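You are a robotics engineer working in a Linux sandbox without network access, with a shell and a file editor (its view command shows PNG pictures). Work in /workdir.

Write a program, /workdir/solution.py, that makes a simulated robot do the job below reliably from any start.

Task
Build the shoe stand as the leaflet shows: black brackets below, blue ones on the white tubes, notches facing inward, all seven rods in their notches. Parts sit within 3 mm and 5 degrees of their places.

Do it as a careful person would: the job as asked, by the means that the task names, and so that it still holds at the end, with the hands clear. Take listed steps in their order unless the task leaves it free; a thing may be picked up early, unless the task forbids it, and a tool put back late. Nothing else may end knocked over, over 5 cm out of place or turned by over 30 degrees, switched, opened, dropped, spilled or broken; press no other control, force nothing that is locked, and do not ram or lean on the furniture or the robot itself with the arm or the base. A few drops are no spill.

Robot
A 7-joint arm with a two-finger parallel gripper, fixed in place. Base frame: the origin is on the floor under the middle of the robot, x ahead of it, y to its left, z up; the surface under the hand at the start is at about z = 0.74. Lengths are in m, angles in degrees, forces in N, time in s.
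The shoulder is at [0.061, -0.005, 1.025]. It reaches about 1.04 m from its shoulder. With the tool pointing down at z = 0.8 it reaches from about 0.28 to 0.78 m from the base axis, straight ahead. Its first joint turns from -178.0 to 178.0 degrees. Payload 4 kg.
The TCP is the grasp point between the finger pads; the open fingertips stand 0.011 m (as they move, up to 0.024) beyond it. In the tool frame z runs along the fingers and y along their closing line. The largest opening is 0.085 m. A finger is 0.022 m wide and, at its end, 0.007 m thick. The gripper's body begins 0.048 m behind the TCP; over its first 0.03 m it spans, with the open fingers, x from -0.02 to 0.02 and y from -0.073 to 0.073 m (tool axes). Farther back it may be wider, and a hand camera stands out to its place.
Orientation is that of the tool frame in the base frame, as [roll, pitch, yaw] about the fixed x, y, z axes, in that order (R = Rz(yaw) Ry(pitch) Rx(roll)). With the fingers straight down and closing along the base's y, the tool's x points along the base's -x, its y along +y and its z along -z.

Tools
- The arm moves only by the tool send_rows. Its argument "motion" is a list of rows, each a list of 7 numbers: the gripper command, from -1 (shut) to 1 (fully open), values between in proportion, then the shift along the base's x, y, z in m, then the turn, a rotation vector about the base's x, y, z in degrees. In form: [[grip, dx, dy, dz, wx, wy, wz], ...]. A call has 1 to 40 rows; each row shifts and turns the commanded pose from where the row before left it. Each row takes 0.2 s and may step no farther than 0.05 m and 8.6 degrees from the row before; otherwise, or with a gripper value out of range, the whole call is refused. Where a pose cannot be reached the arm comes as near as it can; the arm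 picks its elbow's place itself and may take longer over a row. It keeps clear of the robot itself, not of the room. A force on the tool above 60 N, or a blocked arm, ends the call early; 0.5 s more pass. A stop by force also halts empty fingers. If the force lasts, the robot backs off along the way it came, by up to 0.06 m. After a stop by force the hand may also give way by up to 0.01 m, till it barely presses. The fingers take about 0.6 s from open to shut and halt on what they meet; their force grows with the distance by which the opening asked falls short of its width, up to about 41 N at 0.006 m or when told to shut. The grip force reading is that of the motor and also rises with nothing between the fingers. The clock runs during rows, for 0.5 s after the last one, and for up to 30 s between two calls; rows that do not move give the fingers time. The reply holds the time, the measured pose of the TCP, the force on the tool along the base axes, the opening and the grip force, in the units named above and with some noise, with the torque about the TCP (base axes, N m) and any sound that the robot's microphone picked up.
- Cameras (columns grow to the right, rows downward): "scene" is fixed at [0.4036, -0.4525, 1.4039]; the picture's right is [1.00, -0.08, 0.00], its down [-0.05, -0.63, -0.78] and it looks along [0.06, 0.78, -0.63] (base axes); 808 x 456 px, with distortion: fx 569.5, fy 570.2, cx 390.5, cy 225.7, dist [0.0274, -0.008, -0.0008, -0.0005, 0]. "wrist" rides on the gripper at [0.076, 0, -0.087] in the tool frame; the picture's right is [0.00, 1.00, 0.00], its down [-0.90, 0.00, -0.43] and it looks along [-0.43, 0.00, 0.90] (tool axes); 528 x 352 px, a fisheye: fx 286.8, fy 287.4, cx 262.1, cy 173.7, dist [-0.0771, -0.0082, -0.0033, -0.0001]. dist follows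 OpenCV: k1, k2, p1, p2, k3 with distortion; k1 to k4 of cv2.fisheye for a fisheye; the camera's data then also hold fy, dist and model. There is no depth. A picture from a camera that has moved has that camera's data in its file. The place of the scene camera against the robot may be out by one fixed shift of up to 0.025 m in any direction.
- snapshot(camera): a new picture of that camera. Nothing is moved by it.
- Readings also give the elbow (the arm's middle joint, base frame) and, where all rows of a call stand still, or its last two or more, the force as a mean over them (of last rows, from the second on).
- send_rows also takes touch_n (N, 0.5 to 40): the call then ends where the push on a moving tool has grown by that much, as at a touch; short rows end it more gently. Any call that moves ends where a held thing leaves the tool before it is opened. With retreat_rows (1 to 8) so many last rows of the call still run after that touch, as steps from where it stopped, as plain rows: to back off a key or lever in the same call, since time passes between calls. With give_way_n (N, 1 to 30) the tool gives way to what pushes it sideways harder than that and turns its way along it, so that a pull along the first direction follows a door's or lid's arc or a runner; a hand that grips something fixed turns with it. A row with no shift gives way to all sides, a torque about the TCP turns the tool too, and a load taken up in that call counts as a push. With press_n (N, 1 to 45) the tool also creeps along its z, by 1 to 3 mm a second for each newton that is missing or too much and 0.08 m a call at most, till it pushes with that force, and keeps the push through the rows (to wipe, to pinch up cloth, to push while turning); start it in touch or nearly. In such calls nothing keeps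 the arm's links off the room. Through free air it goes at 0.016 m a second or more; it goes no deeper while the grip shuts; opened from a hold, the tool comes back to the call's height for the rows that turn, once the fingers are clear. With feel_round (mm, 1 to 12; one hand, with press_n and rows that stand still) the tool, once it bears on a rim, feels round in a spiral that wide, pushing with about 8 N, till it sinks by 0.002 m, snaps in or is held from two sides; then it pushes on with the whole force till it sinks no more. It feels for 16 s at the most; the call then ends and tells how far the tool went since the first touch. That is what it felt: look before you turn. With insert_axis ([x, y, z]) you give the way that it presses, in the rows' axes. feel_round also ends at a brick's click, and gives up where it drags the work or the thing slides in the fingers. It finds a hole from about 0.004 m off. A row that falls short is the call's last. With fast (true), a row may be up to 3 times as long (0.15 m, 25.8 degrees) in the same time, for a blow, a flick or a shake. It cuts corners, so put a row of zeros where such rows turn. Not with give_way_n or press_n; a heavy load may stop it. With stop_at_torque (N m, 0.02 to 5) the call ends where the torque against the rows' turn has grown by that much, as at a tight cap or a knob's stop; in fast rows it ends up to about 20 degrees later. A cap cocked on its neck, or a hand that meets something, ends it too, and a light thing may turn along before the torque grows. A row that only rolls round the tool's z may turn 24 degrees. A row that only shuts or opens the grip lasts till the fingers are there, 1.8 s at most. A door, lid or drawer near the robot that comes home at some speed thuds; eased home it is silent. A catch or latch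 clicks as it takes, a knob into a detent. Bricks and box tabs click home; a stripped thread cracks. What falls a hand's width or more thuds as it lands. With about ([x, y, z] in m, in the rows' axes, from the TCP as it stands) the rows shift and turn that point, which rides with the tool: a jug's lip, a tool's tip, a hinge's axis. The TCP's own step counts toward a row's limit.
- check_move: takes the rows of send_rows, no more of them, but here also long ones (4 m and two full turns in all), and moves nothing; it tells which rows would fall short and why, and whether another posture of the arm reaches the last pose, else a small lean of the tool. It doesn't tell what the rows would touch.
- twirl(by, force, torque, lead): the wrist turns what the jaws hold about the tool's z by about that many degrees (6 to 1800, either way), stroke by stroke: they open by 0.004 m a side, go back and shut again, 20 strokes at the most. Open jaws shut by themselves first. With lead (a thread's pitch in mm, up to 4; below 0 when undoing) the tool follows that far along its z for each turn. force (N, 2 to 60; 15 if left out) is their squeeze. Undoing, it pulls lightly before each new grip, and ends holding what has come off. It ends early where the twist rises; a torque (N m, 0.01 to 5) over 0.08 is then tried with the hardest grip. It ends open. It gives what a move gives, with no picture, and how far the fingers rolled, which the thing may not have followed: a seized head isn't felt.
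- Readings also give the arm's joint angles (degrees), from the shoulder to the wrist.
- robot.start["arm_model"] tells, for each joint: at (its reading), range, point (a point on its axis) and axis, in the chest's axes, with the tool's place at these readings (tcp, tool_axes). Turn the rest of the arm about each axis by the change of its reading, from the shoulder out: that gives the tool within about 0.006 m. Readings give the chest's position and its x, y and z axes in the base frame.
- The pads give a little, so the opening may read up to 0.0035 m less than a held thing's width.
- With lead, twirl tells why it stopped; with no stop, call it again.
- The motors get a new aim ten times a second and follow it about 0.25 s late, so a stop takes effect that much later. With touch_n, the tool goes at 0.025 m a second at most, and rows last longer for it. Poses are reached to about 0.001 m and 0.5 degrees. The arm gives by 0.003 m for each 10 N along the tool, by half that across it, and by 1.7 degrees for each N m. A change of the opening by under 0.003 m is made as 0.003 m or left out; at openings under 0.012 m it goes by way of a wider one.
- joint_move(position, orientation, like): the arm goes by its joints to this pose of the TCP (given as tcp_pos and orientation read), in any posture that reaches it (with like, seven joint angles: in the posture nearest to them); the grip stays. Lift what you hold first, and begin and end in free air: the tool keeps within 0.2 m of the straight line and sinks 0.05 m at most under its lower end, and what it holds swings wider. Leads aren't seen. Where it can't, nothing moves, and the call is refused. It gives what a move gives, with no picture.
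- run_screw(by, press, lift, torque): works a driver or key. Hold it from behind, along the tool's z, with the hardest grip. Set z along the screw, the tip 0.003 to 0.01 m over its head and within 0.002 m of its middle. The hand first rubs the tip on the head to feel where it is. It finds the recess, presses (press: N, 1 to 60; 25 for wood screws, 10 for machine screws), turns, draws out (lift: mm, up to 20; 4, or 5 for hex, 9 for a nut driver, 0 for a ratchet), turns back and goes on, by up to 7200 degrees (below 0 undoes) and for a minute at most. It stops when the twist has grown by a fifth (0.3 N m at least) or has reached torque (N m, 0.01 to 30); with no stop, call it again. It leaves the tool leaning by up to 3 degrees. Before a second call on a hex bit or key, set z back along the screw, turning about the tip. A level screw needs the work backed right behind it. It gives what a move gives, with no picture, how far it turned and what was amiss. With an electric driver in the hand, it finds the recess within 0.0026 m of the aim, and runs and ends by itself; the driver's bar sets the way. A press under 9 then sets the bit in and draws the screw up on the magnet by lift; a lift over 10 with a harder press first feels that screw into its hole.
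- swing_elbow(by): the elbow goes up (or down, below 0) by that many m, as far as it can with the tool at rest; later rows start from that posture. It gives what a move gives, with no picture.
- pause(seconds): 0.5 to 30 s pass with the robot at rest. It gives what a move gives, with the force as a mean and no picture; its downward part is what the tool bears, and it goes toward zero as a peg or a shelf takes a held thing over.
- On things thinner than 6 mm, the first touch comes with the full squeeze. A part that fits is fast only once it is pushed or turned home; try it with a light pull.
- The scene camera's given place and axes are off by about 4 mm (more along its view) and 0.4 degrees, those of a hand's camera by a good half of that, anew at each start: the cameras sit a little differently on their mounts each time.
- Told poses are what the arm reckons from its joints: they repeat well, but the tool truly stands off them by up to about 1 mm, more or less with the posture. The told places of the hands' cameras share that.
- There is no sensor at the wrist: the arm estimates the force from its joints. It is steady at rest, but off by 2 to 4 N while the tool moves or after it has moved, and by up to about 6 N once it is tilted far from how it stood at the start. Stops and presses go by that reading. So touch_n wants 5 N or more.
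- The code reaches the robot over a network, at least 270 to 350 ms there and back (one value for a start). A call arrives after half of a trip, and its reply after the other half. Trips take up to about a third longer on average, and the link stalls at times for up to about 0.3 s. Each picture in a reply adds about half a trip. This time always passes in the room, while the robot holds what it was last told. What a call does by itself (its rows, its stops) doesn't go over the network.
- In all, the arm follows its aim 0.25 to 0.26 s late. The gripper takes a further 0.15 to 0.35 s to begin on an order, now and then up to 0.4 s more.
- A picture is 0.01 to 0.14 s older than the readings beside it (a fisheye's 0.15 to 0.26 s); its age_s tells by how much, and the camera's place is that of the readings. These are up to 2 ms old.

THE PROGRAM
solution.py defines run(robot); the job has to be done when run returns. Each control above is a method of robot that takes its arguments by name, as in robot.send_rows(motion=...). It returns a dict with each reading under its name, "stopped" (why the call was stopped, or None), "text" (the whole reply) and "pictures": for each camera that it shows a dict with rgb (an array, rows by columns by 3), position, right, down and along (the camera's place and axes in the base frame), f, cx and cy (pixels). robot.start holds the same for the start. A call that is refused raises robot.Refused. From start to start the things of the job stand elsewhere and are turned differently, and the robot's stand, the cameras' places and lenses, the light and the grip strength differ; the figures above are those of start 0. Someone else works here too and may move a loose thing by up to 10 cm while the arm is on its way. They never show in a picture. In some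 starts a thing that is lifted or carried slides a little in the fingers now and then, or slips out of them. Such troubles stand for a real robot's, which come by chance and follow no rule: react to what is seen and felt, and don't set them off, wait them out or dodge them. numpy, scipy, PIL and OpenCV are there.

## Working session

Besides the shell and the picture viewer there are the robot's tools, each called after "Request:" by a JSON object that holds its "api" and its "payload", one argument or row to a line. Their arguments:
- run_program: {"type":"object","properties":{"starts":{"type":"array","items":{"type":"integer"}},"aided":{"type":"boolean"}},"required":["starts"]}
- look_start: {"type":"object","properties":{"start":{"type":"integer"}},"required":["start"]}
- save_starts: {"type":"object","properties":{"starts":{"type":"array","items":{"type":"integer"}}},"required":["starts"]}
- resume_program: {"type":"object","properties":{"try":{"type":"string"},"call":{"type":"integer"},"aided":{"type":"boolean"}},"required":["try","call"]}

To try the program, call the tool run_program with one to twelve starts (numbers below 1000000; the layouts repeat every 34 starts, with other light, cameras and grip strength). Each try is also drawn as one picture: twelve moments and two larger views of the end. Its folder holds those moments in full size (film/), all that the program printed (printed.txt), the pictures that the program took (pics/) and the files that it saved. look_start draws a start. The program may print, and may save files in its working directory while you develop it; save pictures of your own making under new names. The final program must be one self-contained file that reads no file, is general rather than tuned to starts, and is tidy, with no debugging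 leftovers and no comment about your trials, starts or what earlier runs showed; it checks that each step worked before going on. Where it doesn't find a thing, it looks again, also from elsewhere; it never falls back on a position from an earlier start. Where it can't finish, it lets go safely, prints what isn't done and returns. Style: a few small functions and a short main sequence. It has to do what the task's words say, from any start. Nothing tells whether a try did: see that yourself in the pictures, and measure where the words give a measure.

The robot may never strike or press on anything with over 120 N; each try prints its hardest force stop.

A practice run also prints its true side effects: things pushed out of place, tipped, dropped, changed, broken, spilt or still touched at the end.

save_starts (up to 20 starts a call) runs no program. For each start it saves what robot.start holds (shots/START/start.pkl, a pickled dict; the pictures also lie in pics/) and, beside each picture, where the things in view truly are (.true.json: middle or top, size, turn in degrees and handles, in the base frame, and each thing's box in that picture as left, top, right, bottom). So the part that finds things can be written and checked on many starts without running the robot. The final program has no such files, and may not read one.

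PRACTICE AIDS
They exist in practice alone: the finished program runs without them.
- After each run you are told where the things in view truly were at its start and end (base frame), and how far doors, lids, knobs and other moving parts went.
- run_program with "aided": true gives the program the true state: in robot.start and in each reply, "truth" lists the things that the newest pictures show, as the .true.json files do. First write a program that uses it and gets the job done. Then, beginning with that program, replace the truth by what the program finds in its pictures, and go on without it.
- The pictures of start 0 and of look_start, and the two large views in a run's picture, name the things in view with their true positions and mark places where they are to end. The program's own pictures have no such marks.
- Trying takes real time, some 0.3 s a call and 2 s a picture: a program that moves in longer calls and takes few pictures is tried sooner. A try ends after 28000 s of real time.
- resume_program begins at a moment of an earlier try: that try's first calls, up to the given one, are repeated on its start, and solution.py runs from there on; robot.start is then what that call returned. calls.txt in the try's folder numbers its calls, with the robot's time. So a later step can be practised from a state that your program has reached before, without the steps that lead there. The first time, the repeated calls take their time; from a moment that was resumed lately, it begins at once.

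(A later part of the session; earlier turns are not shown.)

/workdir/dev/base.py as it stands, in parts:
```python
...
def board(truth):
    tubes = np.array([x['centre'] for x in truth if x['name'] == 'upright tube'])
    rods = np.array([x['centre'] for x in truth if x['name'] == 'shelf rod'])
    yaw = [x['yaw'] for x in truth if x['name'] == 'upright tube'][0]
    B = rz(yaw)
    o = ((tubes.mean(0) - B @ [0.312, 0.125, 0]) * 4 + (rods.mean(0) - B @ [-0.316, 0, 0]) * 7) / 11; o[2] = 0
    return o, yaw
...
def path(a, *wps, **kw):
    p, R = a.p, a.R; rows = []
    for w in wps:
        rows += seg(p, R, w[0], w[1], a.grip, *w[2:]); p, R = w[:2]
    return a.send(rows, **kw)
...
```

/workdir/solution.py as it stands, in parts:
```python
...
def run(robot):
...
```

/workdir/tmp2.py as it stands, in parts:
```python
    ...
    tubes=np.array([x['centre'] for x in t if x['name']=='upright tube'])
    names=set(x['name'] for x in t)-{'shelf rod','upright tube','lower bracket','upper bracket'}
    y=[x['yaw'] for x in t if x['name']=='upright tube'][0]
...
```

View /workdir/v/a.png

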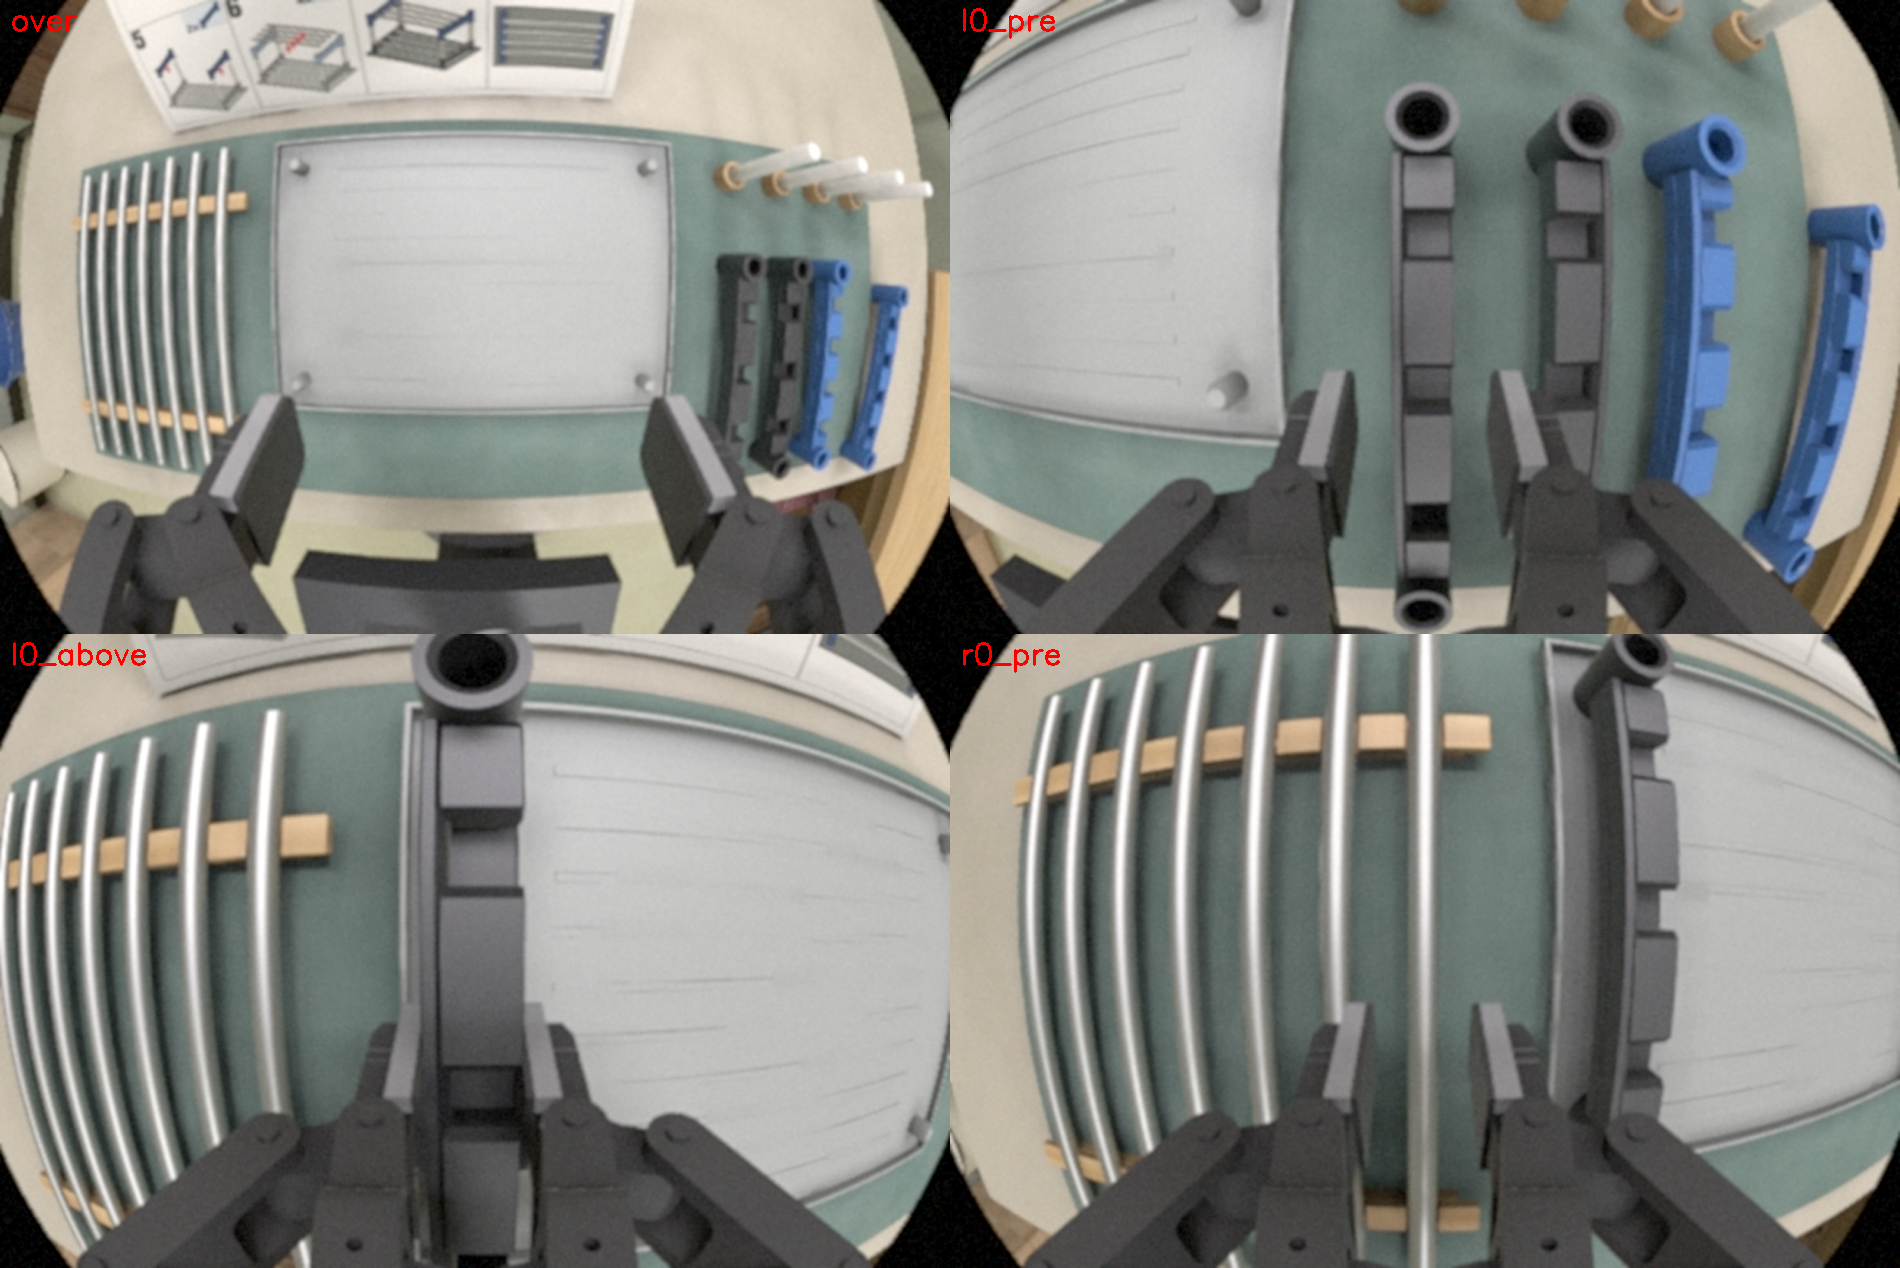

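View /workdir/v/b.png

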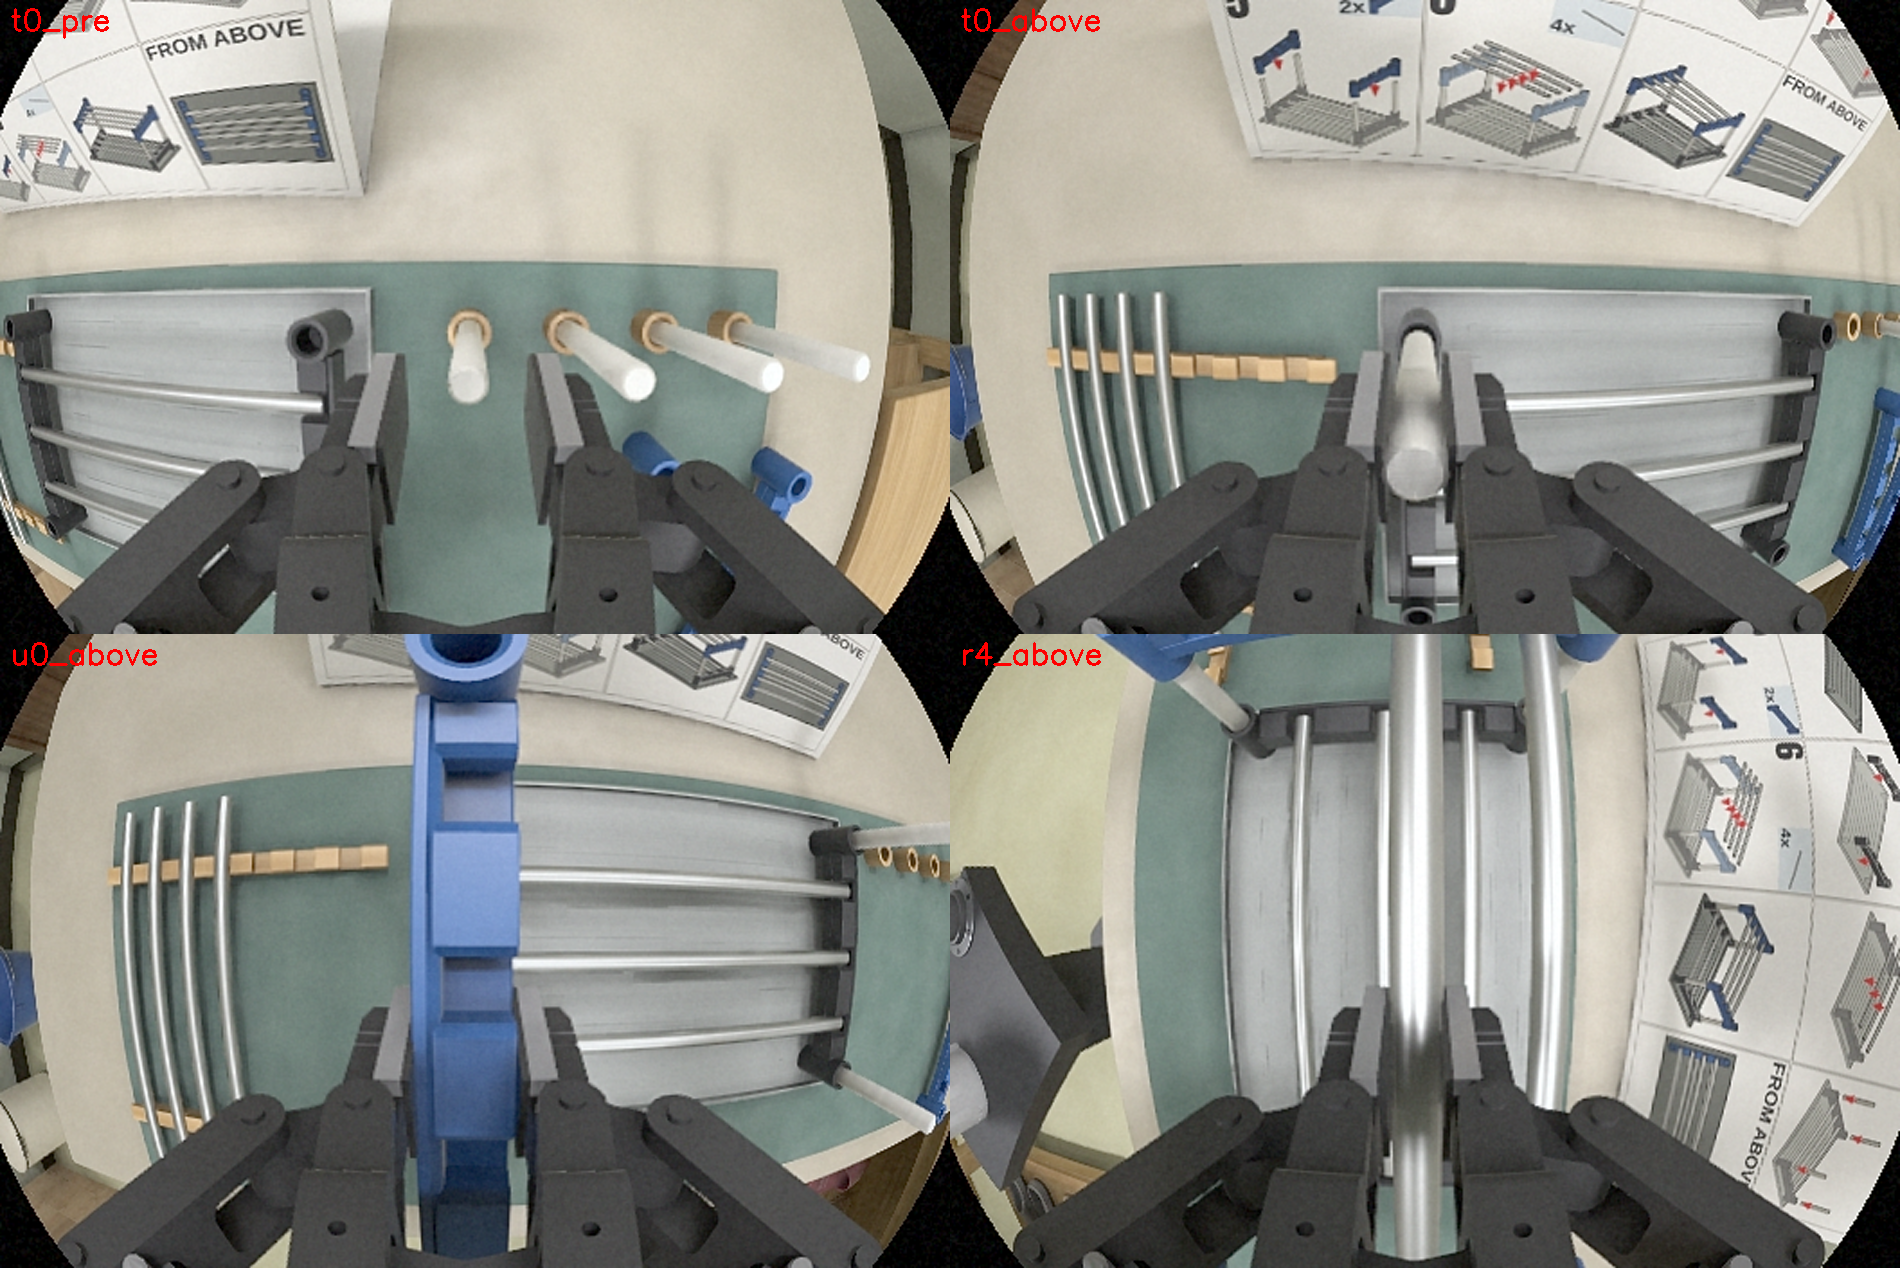

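```bash
mkdir -p /workdir/src && cd /workdir && rm -f tmp?.py && cat > src/a_shapes.py <<'EOF'
"""Builds the shoe stand. Lengths are in mm, angles in degrees, poses are 4 x 4 matrices."""
import itertools

import cv2
import numpy as np
from numpy.linalg import inv, norm
from scipy.spatial.transform import Rotation


class Mishap(Exception):
    """A step did not go as planned."""


# ---------------------------------------------------------------- geometry

def pose(x=0, y=0, z=0, yaw=0, pitch=0, roll=0):
    T = np.eye(4)
    T[:3, :3] = Rotation.from_euler('xyz', [roll, pitch, yaw], degrees=True).as_matrix()
    T[:3, 3] = x, y, z
    return T


def nudge(d):
    """Poses from rows of shift and rotation vector."""
    T = np.zeros(d.shape[:-1] + (4, 4))
    T[..., :3, :3] = Rotation.from_rotvec(d[..., 3:], degrees=True).as_matrix()
    T[..., :3, 3], T[..., 3, 3] = d[..., :3], 1
    return T


def apply(T, points):
    return points @ np.swapaxes(T[..., :3, :3], -1, -2) + T[..., None, :3, 3]


def wrap(angle):
    return (angle + 180) % 360 - 180


def bearing(v):
    return np.degrees(np.arctan2(v[1], v[0]))


def box(x0, x1, y0, y1, z0, z1):
    return [(x0 + x1) / 2, (y0 + y1) / 2, (z0 + z1) / 2, abs(x1 - x0) / 2, abs(y1 - y0) / 2, abs(z1 - z0) / 2, 0]


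def cylinder(x, y, radius, z0, z1):
    return [x, y, (z0 + z1) / 2, radius, radius, (z1 - z0) / 2, 1]


class Shape:
    """A union of boxes and upright cylinders; marks are cylinders whose ends only show as circles."""

    def __init__(self, solids, marks=(), step=3.0):
        self.solids, self.step = np.array(solids, float), step
        self.centres, self.halves, self.round = self.solids[:, :3], self.solids[:, 3:6], self.solids[:, 6] > 0
        points, along, a, b = map(np.vstack, zip(*[e for s in self.solids for e in self.corners(s)]))
        sharp = np.all([self.distance(points + 0.4 * d) > 0 for d in (a - b, b - a, a + b)], 0)
        lines = [(points[sharp], along[sharp])] + [e[:2] for s in marks for e in self.corners(np.array(s))]
        self.points, self.along = map(np.vstack, zip(*lines))

    def spread(self, half):
        n = max(1, round(2 * half / self.step))
        return ((np.arange(n)[:, None] + 0.5) / n * 2 - 1) * half

    def corners(self, solid):
        """Points on each edge of a solid, with the edge's direction and the normals of its two faces."""
        centre, half, axes = solid[:3], solid[3:6], np.eye(3)
        if solid[6]:
            t = np.linspace(0, 2 * np.pi, 24, endpoint=False)
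            out = np.c_[np.cos(t), np.sin(t), 0 * t]
            for up in (axes[2], -axes[2]):
                yield np.broadcast_arrays(centre + (out + up) * half, np.cross(out, up), out, up)
            return
        for k, i, j in itertools.product(range(3), (-1, 1), (-1, 1)):
            a, b = i * axes[k - 1], j * axes[k - 2]
            yield np.broadcast_arrays(centre + (a + b) * half + self.spread(half[k]) * axes[k], axes[k], a, b)

    def outline(self, eye):
        """Points and directions of the edges that show from the eye."""
        points, along = [self.points], [self.along]
        for centre, half in zip(self.centres[self.round], self.halves[self.round]):
            to_eye = (eye - centre)[:2]
            turn = np.arccos(min(1, half[0] / norm(to_eye)))
            for t in np.radians(bearing(to_eye)) + np.array([turn, -turn]):
                points.append(centre + half * [np.cos(t), np.sin(t), 0] + self.spread(half[2]) * [0, 0, 1])
                along.append(np.broadcast_to([0, 0, 1.0], points[-1].shape))
        points, along = np.vstack(points), np.vstack(along)
        shown = ~self.hides(points, eye)
        return points[shown], along[shown]

    def distance(self, points):
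        q = np.abs(points[..., None, :] - self.centres)
        q[..., self.round, 0] = np.hypot(q[..., self.round, 0], q[..., self.round, 1])
        q[..., self.round, 1] = 0
        q -= self.halves
        return (norm(np.maximum(q, 0), axis=-1) + np.minimum(q.max(-1), 0)).min(-1)

    def hides(self, points, eye):
        start, ray, half = points[:, None] - self.centres, (eye - points)[:, None] + 1e-9, self.halves - 0.1
        enter, leave = (-half * np.sign(ray) - start) / ray, (half * np.sign(ray) - start) / ray
        flat = (ray[..., :2] ** 2).sum(-1)
        middle = -(start * ray)[..., :2].sum(-1) / flat
        root = np.sqrt(np.maximum(0, middle ** 2 - ((start[..., :2] ** 2).sum(-1) - half[:, 0] ** 2) / flat))
        root[:, ~self.round] = np.inf
        enter, leave = np.maximum(enter.max(-1), middle - root), np.minimum(leave.min(-1), middle + root)
        return (np.minimum(leave, 1) > np.maximum(enter, 0)).any(1)


def bracket(notches):
    """Origin in the middle, y along the beam, z up; the notches open toward +x."""
    ends = [-80] + [y + side * 7 for y in notches for side in (-1, 1)] + [80]
    teeth = [box(-7, 10, y0, y1, 2, 15) for y0, y1 in zip(ends[::2], ends[1::2])]
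    sleeves = [cylinder(0, y, 12, -28, 28) for y in (-90, 90)]
    bores = [cylinder(0, y, 8, -28, 28) for y in (-90, 90)]
    return Shape(sleeves + teeth + [box(-10, 10, -80, 80, -9, 2), box(-10, -7, -80, 80, 2, 17)], bores)


def hand(opening):
    """The gripper, its camera and the wrist in the tool frame."""
    w = opening / 2
    finger = [(11, w, w + 8, -14, 24), (11, w + 4, w + 14, -24, 8), (20, w, w + 35, -48, -17)]
    fingers = [box(-x, x, s * y0, s * y1, z0, z1) for x, y0, y1, z0, z1 in finger for s in (-1, 1)]
    return Shape(fingers + [box(-20, 20, -70, 70, -80, -40), cylinder(0, 0, 47, -350, -75),
                            box(-65, 0, -30, 30, -140, -100), box(40, 98, -22, 22, -125, -92)], step=10)


NOTCHES = {'black': (-52, 0, 52), 'blue': (-60, -20, 20, 60)}
SHAPES = {'black': bracket(NOTCHES['black']), 'blue': bracket(NOTCHES['blue']),
          'rod': Shape([cylinder(0, 0, 6, -149, 149)], step=6), 'tube': Shape([cylinder(0, 0, 6.5, -75, 75)], step=6)}

# The kit's board: origin on the table under its middle, x toward the brackets, y away from the robot.
TABLE_Z = 740
MAT = box(-445, 445, -165, 165, 0, 6)
PAN = box(-170, 170, -80, 150, 6, 20)
BOARD = Shape([MAT, PAN], step=10)
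EOF
cat > src/b_vision.py <<'EOF'


# ---------------------------------------------------------------- pictures

def tool_pose(reply):
    roll, pitch, yaw = reply['orientation']
    return pose(*np.multiply(reply['tcp_pos'], 1000), yaw, pitch, roll)


class View:
    """One picture with its camera, the hand that shows in it, and its edges at three blurs."""

    def __init__(self, reply, camera, mount=np.eye(4)):
        self.data = data = reply['pictures'][camera]
        self.pose = np.eye(4)
        self.pose[:3] = np.c_[data['right'], data['down'], data['along'], np.multiply(data['position'], 1000)]
        self.pose = self.pose @ mount
        self.hand = hand(reply['width'] * 1000), tool_pose(reply)
        self.image = cv2.GaussianBlur(np.log(data['rgb'].astype(np.float32) + 12), (0, 0), 0.7)
        gx, gy = (cv2.Scharr(self.image, -1, *order, scale=1 / 32) for order in ((1, 0), (0, 1)))
        strongest = cv2.dilate((gx * gx + gy * gy).mean(2), np.ones((5, 5))) + 0.025 ** 2
        edges = np.dstack([(gx * gx - gy * gy).mean(2) / strongest, 2 * (gx * gy).mean(2) / strongest])
        self.edges = [cv2.GaussianBlur(edges, (0, 0), s) * s for s in (3, 1.5)] + [edges]

    def project(self, points):
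        """Pixels of points given in the camera's frame."""
        x, y, z = np.moveaxis(points.astype(np.float32), -1, 0)
        k, r = [float(k) for k in self.data['dist']], np.hypot(x, y) + 1e-6
        if self.data['model'] == 'fisheye':
            t = np.minimum(np.arctan2(r, z), 1.4)
            scale = t * (1 + t ** 2 * (k[0] + t ** 2 * (k[1] + t ** 2 * (k[2] + t ** 2 * k[3])))) / r
        else:
            t = np.minimum(r / np.maximum(z, 1), 1.2)
            scale = t * (1 + t ** 2 * (k[0] + t ** 2 * k[1])) / r
        return np.stack([self.data['f'] * scale * x + self.data['cx'], self.data['fy'] * scale * y + self.data['cy']], -1)

    def pixels(self, points):
        return self.project(apply(inv(self.pose), points))

    def shows(self, points, things=()):
        """Which points lie in the picture with neither the hand nor one of the things before them."""
        pixels, size = self.pixels(points), np.array(self.image.shape[1::-1])
        shown = np.all((pixels > 3) & (pixels < size - 4), 1)
        if self.data['model'] == 'fisheye':
            shown &= norm(pixels - size / 2, axis=1) < size[0] / 2 - 8
        for shape, T in [self.hand, *things]:
            shown[shown] = ~shape.hides(apply(inv(T), points[shown]), (inv(T) @ self.pose)[:3, 3])
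        return shown

    def matcher(self, shape, T, things=()):
        """For a shape near pose T: a function that tells how well its edge points match, for many poses at once."""
        points, along = shape.outline((inv(T) @ self.pose)[:3, 3])
        step = self.pixels(apply(T, points + along)) - self.pixels(apply(T, points))
        shown = self.shows(apply(T, points), things)
        points, turn = points[shown], 2 * np.arctan2(step[shown, 1], step[shown, 0])
        across = -np.c_[np.cos(turn), np.sin(turn)].astype(np.float32)

        def match(poses, blur, mounts=np.eye(4)):
            if not len(points):
                return np.zeros((len(poses), 0))
            pixels = self.project(apply(inv(self.pose @ mounts) @ poses, points))
            return (cv2.remap(self.edges[blur], pixels.astype(np.float32), None, cv2.INTER_LINEAR) * across).sum(-1)
        return match


def climb(score, start, spread, rounds):
    """Cross-entropy search for the maximum of a score that takes rows of parameters."""
    random, mean, root = np.random.default_rng(0), start, np.diag(spread)
    for size in [600] + [150] * rounds:
        tries = mean + random.standard_normal((size, len(root))) @ root
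        tries[0] = mean
        best = tries[np.argsort(-score(tries))[:16]]
        weights = np.log(17 / np.arange(1, 17))[:, None]
        weights /= weights.sum()
        middle = (weights * best).sum(0)
        root = np.linalg.qr(np.vstack([np.sqrt(0.7 * weights) * (best - middle), 0.55 * root, 0.3 * (middle - mean)]))[1]
        mean = middle
    return mean


def fit(shape, T, views, spread, things=(), blurs=(0, 1, 2)):
    """The pose near T (spread: shifts and turns in its own axes) that best fits the edges, and how well (0 to 1)."""
    spread, d = np.array(spread, float) + 1e-3, np.zeros(6)
    for i, blur in enumerate(blurs):
        matchers = [view.matcher(shape, T @ nudge(d), things) for view in views]

        def score(rows):
            poses = T @ nudge(rows)
            return sum(match(poses, blur).sum(1) for match in matchers) - ((rows / spread) ** 2).sum(1)
        d = climb(score, d, spread * 0.5 ** i, 10)
    T = T @ nudge(d)
    matches = np.hstack([view.matcher(shape, T, things)(T[None], 2)[0] for view in views])
    return T, matches.sum() / max(len(matches), 30)
EOF
cat > dev/t.py <<'EOF'
"""dev helpers: load the sources as one module, truth conversion, overlays"""
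import glob, pickle, json, sys, time
import numpy as np, cv2
src = ''.join(open(f).read() for f in sorted(glob.glob('/workdir/src/?_*.py')))
open('/tmp/core.py', 'w').write(src)
sys.path.insert(0, '/tmp')
import core
from core import *
np.set_printoptions(precision=1, suppress=True, linewidth=170)
KIND = {'lower bracket': 'black', 'upper bracket': 'blue', 'shelf rod': 'rod', 'upright tube': 'tube'}
def true_pose(x):
    c = np.array(x['centre']) * 1000
    if x['name'] == 'shelf rod': return pose(*c, x['yaw'], 90)
    return pose(*c, x['yaw'])
def true_parts(truth): return [(KIND[x['name']], true_pose(x)) for x in truth if x['name'] in KIND]
def true_board(truth):
    tubes = np.array([x['centre'] for x in truth if x['name'] == 'upright tube']) * 1000
    rods = np.array([x['centre'] for x in truth if x['name'] == 'shelf rod']) * 1000
    yaw = [x['yaw'] for x in truth if x['name'] == 'upright tube'][0]
    B = pose(yaw=yaw)[:3, :3]
    o = ((tubes.mean(0) - B @ [312, 125, 0]) * 4 + (rods.mean(0) - B @ [-316, 0, 0]) * 7) / 11
    return pose(o[0], o[1], 740, yaw)
def shot(n):
    s = pickle.load(open(f'/workdir/shots/{n}/start.pkl', 'rb'))
    return s, json.load(open(f'/workdir/shots/{n}/pics/000_scene.true.json'))['things']
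def load(name): return pickle.load(open(f'/workdir/runs/{name}/log.pkl', 'rb'))
def six(T): return np.r_[T[:3, 3], Rotation.from_matrix(T[:3, :3]).as_rotvec(degrees=True)]
def draw(view, items, k=2, label='', things=(), hand_too=False, crop=None, gamma=0.7):
    im = (255 * (view.data['rgb'][:, :, ::-1] / 255.) ** gamma).astype(np.uint8)
    im = cv2.resize(im, None, fx=k, fy=k, interpolation=cv2.INTER_CUBIC)
    cols = [(0, 0, 255), (0, 255, 255), (255, 0, 255), (0, 255, 0)]
    for i, it in enumerate(list(items) + ([view.hand] if hand_too else [])):
        shape, T = it[:2]
        P, _ = shape.outline((inv(T) @ view.pose)[:3, 3]); P = apply(T, P)
        if it is not view.hand: P = P[view.shows(P, things)]
        for u in (view.pixels(P) + 0.5) * k - 0.5:
            cv2.circle(im, (int(u[0] * 16), int(u[1] * 16)), 16 if it is not view.hand else 30, it[2] if len(it) > 2 else cols[0 if it is not view.hand else 1], -1, cv2.LINE_AA, 4)
    if crop: im = im[int(crop[1] * k):int(crop[3] * k), int(crop[0] * k):int(crop[2] * k)].copy()
    cv2.putText(im, label, (5, 20), 0, 0.7, (0, 0, 255), 2)
    return im
def sheet(ims, name, cols=2):
    h, w = max(i.shape[0] for i in ims), max(i.shape[1] for i in ims)
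    ims = [cv2.copyMakeBorder(i, 0, h - i.shape[0], 0, w - i.shape[1], 0) for i in ims]
    while len(ims) % cols: ims.append(ims[0] * 0)
    cv2.imwrite('/workdir/v/' + name + '.png', np.vstack([np.hstack(ims[i:i + cols]) for i in range(0, len(ims), cols)]))
EOF
cat > dev/t1.py <<'EOF'
from t import *
L = dict(load('007_start1')); B = true_board(shot(1)[1])
ims = []
for n in ['over', 'l0_pre', 'l0_above', 'u0_above']:
    r = L[n]; v = View(r, 'wrist')
    items = [(BOARD, B)] if n == 'over' else []
    for k, T in true_parts(r['truth']):
        if n != 'over' and k in ('black', 'blue') and norm(T[:3, 3] - tool_pose(r)[:3, 3]) < 130:
            t = time.time(); F, s = fit(SHAPES[k], T, [v], [3, 3, 3, 1, 1, 2]); F2, s2 = fit(SHAPES[k], T @ pose(yaw=180), [v], [3, 3, 3, 1, 1, 2])
            print(n, k, six(inv(T) @ F), round(s, 2), round(s2, 2), round(time.time() - t, 2)); items.append((SHAPES[k], F))
    ims.append(draw(v, items, 1.8, n, hand_too=True))
sheet(ims, 'a')
EOF
cd dev && python t1.py
```

```text
Traceback (most recent call last):
  File "/workdir/dev/t1.py", line 5, in <module>
    r = L[n]; v = View(r, 'wrist')
                  ~~~~^^^^^^^^^^^^
  File "/tmp/core.py", line 154, in __init__
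    self.hand = hand(reply['width'] * 1000), tool_pose(reply)
                     ~~~~~^^^^^^^^^
KeyError: 'width'
```

View /workdir/v/a.png

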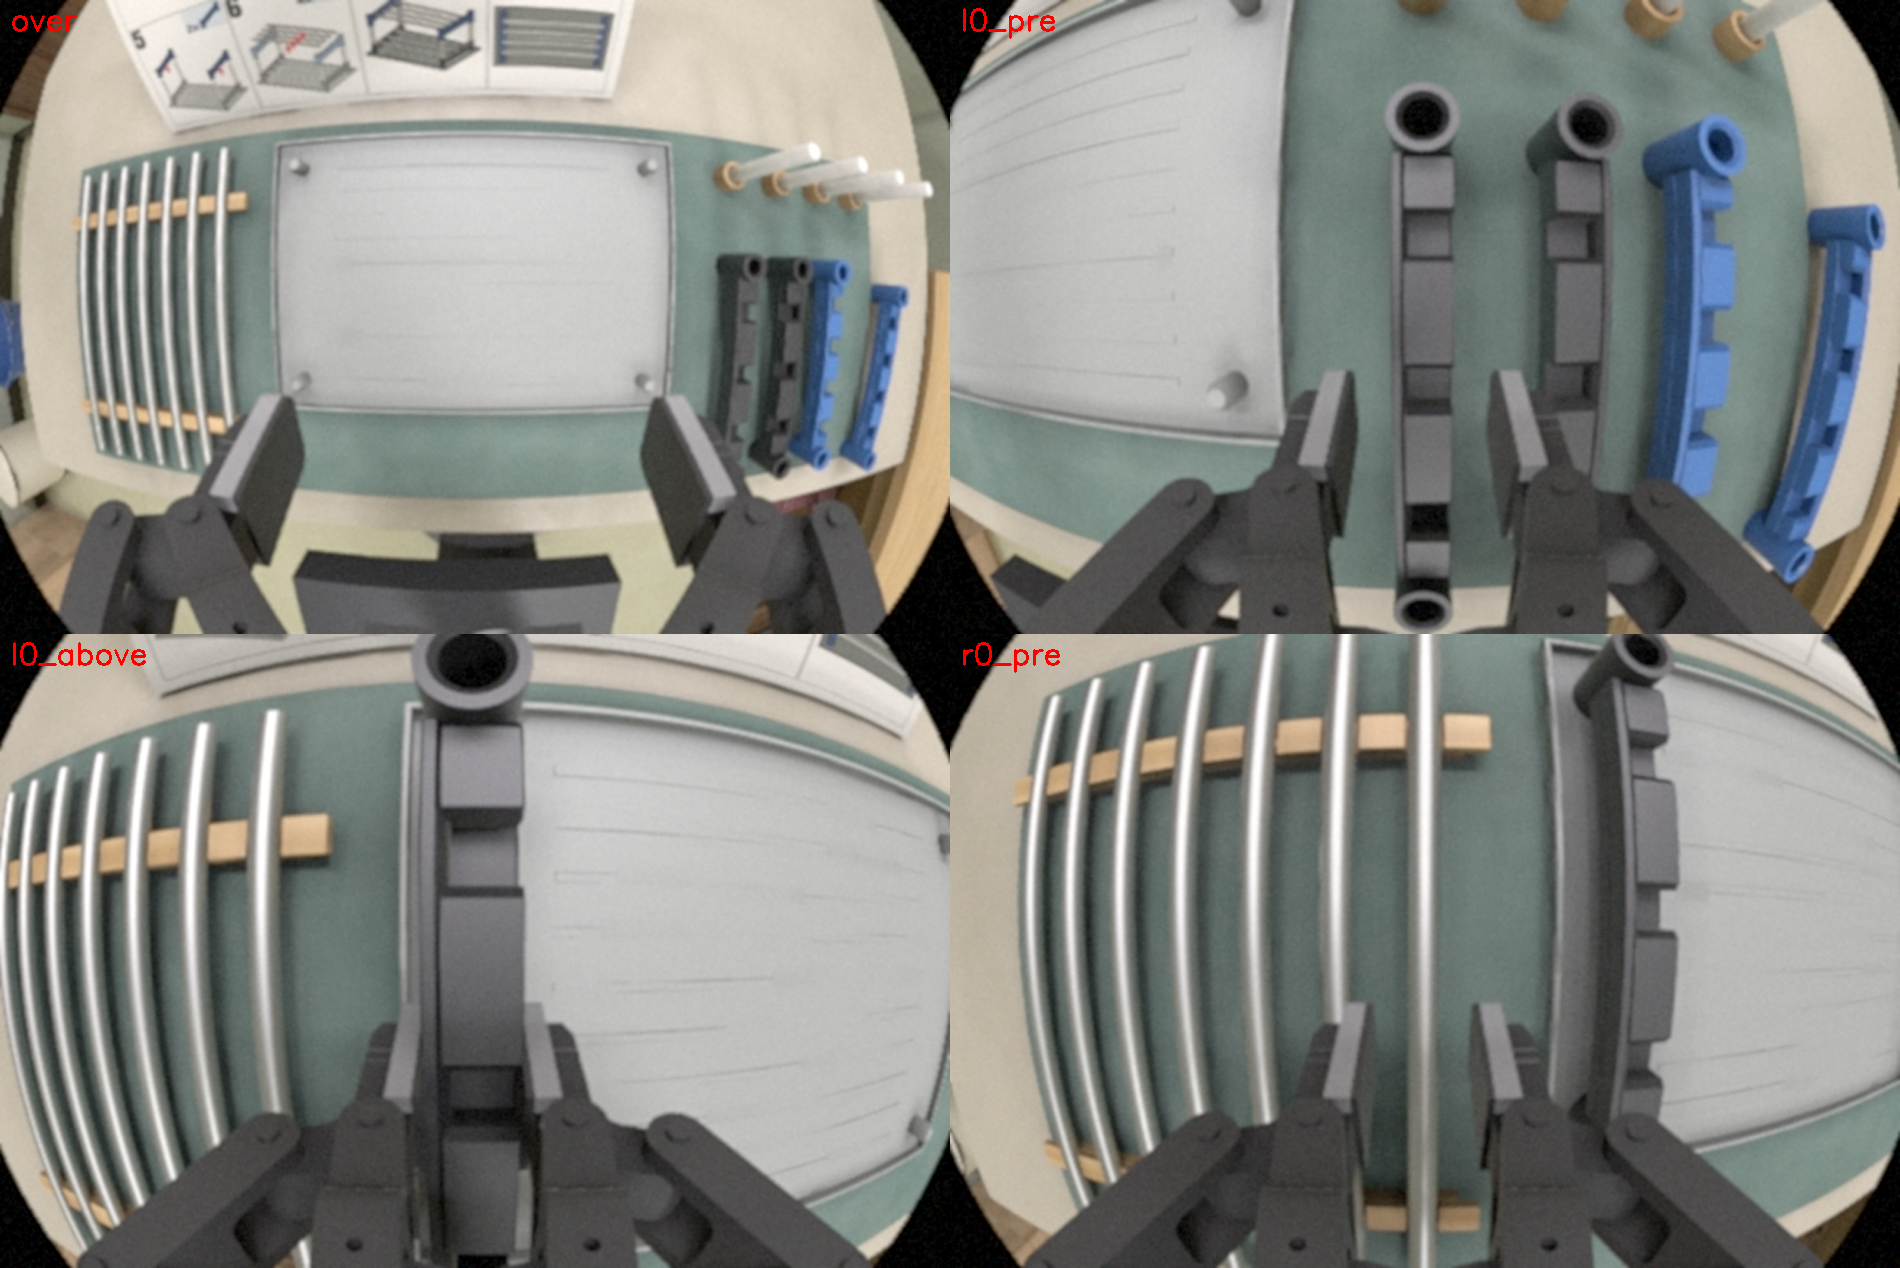

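```bash
cd /workdir/dev && python -c "
from t import *
L = dict(load('007_start1')); r=L['l0_pre']; print(r.keys()); print(r['text'][:600]); print({k:v for k,v in r['pictures']['wrist'].items() if k!='rgb'})
print(shot(0)[0].keys())
print([n for n,_ in load('005_start16')])"
```

```text
dict_keys(['stopped', 'text', 'taken', 'truth', 'pictures'])
taken
{'position': array([ 0.4, -0.2,  1. ]), 'right': array([-0., -1.,  0.]), 'down': array([-1. ,  0. ,  0.1]), 'along': array([-0.1, -0. , -1. ]), 'f': 286.8, 'cx': 262.1, 'cy': 173.7, 'fy': 287.4, 'dist': array([-0.1, -0. , -0. , -0. ]), 'model': 'fisheye', 'age_s': 0.186}
dict_keys(['stopped', 'text', 'time_s', 'tcp_pos', 'orientation', 'ft_force', 'wrist_torque', 'width', 'grasp_force', 'joint angles', 'elbow', 'chest position', 'chest axes', 'pictures', 'arm_model'])
['over', 'pan90', 'pan0', 'pan180', 'pegL', 'pegLs', 'pegR', 'pegRs', 'pegRf', 'brk90', 'brk0', 'brk180', 'brk-60', 'tubes', 'rods', 'rods180', 'rods2', 'scene']
```

```bash
cd /workdir && python - <<'EOF'
import re
s=open('src/b_vision.py').read()
s=s.replace("""    def __init__(self, reply, camera, mount=np.eye(4)):
        self.data = data = reply['pictures'][camera]
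""","""    def __init__(self, data, readings, mount=np.eye(4)):
        self.data = data
""").replace("hand(reply['width'] * 1000), tool_pose(reply)","hand(readings['width'] * 1000), tool_pose(readings)")
open('src/b_vision.py','w').write(s)
EOF
cat >> dev/t.py <<'EOF'
def campose(d):
    T = np.eye(4); T[:3] = np.c_[d['right'], d['down'], d['along'], np.multiply(d['position'], 1000)]; return T
def old_view(run, name, mount=np.eye(4), w=None, L={}):
    if run not in L: L[run] = dict(load(run))
    s = shot(int(run.split('start')[1]))[0]
    d = L[run][name]['pictures']['wrist']
    T = campose(d) @ inv(inv(tool_pose(s)) @ campose(s['pictures']['wrist']))
    if w is None:
        w = {'l': 34, 'u': 34, 'r': 24, 't': 30}.get(name[0], 85) if '_' in name else 85
        if name.endswith(('shut', 'above')): w = {'l': 21, 'u': 21, 'r': 12, 't': 13}[name[0]]
    v = View(d, {'width': w / 1000, 'tcp_pos': T[:3, 3] / 1000, 'orientation': Rotation.from_matrix(T[:3, :3]).as_euler('xyz', degrees=True)}, mount)
    v.truth = L[run][name]['truth']
    return v
EOF
cat > dev/t1.py <<'EOF'
from t import *
for n in (0,1,2,5): s=shot(n)[0]; M=inv(tool_pose(s))@campose(s['pictures']['wrist']); print(M[:3,3].round(2).tolist(), M[:3,2].round(4).tolist())
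B = true_board(shot(1)[1])
ims = []
for n in ['over', 'l0_pre', 'l0_above', 'u0_above']:
    v = old_view('007_start1', n)
    items = [(BOARD, B)] if n == 'over' else []
    for k, T in true_parts(v.truth):
        if n != 'over' and k in ('black', 'blue') and norm(T[:3, 3] - v.hand[1][:3, 3]) < 130:
            t = time.time(); F, s = fit(SHAPES[k], T, [v], [3, 3, 3, 1, 1, 2]); F2, s2 = fit(SHAPES[k], T @ pose(yaw=180), [v], [3, 3, 3, 1, 1, 2])
            print(n, k, six(inv(T) @ F), round(s, 2), round(s2, 2), round(time.time() - t, 2)); items.append((SHAPES[k], F))
    ims.append(draw(v, items, 1.8, n, hand_too=True))
sheet(ims, 'a')
EOF
cd dev && python t1.py
```

```text
[75.4, -0.0, -87.1] [-0.4297, 0.0012, 0.903]
[75.75, -0.17, -86.93] [-0.4292, -0.0007, 0.9032]
[76.0, -0.2, -86.8] [-0.4319, 0.0005, 0.9019]
[75.8, -0.1, -86.9] [-0.4299, 0.0003, 0.9029]
l0_pre black [ 0.7 -1.2  3.2  0.6 -0.1 -0.2] 0.48 0.34 0.19
l0_pre black [-0.6  1.8  5.1  0.6 -0.2 -0.3] 0.5 0.36 0.2
l0_above black [ 1.4  0.1  1.4  0.6 -0.2  0.4] 0.35 0.26 0.14
u0_above blue [ 0.2 -0.9  1.9  0.5 -1.   0. ] 0.43 0.26 0.15
```

View /workdir/v/a.png

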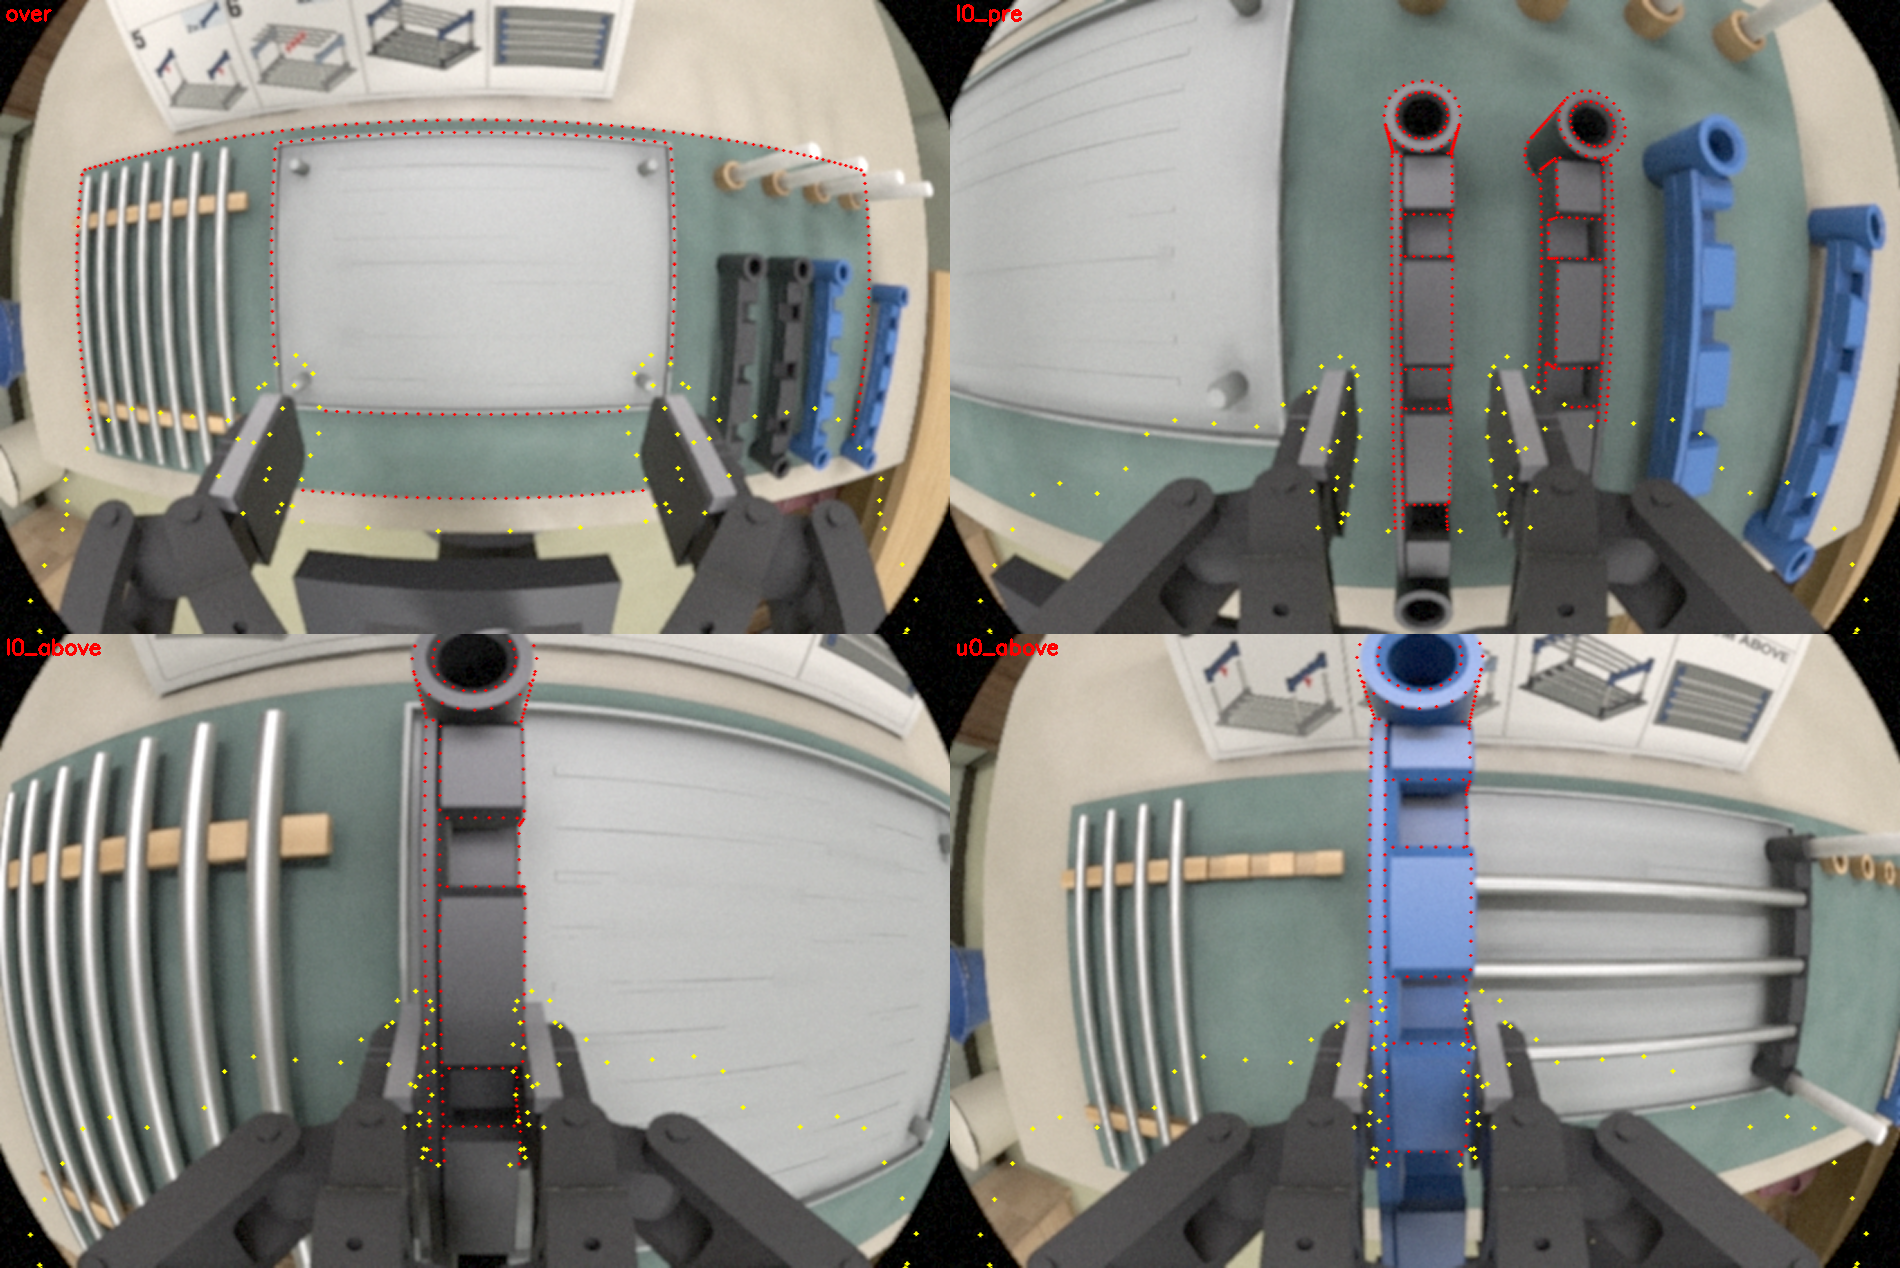

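```bash
cd /workdir/dev && cat > t2.py <<'EOF'
from t import *
B = true_board(shot(16)[1])
names = ['over', 'pan90', 'pan0', 'pan180', 'pegL', 'pegLs', 'pegR', 'pegRs', 'pegRf', 'brk90', 'brk0', 'brk180', 'brk-60', 'tubes', 'rods', 'rods180', 'rods2']
V = {n: old_view('005_start16', n) for n in names}
for n, v in V.items(): print(n, six(inv(B) @ v.hand[1]))
def ortho(v, T, xr, yr, res=0.15, gam=0.7):
    xs = np.arange(*xr, res); ys = np.arange(yr[1], yr[0], -res)
    P = np.stack([*np.meshgrid(xs, ys), np.zeros((len(ys), len(xs)))], -1)
    im = cv2.remap(np.ascontiguousarray(v.data['rgb'][:, :, ::-1]), v.pixels(apply(T, P)).astype(np.float32), None, cv2.INTER_CUBIC)
    im = (255 * (im / 255.) ** gam).astype(np.uint8)
    for x in np.arange(np.ceil(xr[0] / 5), xr[1] / 5):
        for y in np.arange(np.ceil(yr[0] / 5), yr[1] / 5):
            cv2.circle(im, (round((x * 5 - xr[0]) / res), round((yr[1] - y * 5) / res)), 2 if x == 0 or y == 0 else 1, (0, 0, 255), -1)
    return im
if __name__ == '__main__':
    sheet([ortho(V[n], B @ pose(x, y, 20), (-35, 35), (-35, 35)) for n, x, y in [('pan90', 145, 125), ('pan0', 145, 125), ('pegL', -145, 125), ('pegLs', -145, 125), ('pegR', 145, 125), ('pegRs', 145, 125), ('pan180', -145, -55), ('pan90', 0, 125)]], 'a', 4)
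EOF
python t2.py
```

```text
over [   0.    -1.9  320.  -116.3 -116.5  -20.6]
pan90 [  -0.5   20.9  210.7 -116.1 -116.1  -20.5]
pan0 [-13.4  36.  211.4 177.    0.3  31.5]
pan180 [  13.    35.2  211.2   -0.  -160.    -0. ]
pegL [-120.3   34.3   91.2    0.2 -159.8    0.2]
pegLs [-193.6   34.8  100.1   -0.1  155.2   -0.1]
pegR [ 120.6   35.1   90.6 -177.    -0.2  -31.3]
pegRs [ 71.3  35.4 105.3 163.1   0.2  75.8]
pegRf [ 144.4  -53.8   95.3 -127.2 -127.1    0. ]
brk90 [ 309.3  -63.7  200.1 -116.6 -116.2  -20.6]
brk0 [292.1 -44.5 201.4 177.3  -0.1  30.9]
brk180 [ 302.4  -45.3  202.3   -0.1 -169.8   -0.2]
brk-60 [325.9 -71.1 198.7 155.9 -89.8   0.2]
tubes [ 310.    94.3  214.7 -113.3 -113.7  -24.8]
rods [-315.6  -29.1  189.3 -113.4 -112.9  -25.3]
rods180 [-285.9   -1.4  129.     0.1 -155.3    0.2]
rods2 [-249.4 -123.    85.8 -127.2 -127.1    0.1]
```

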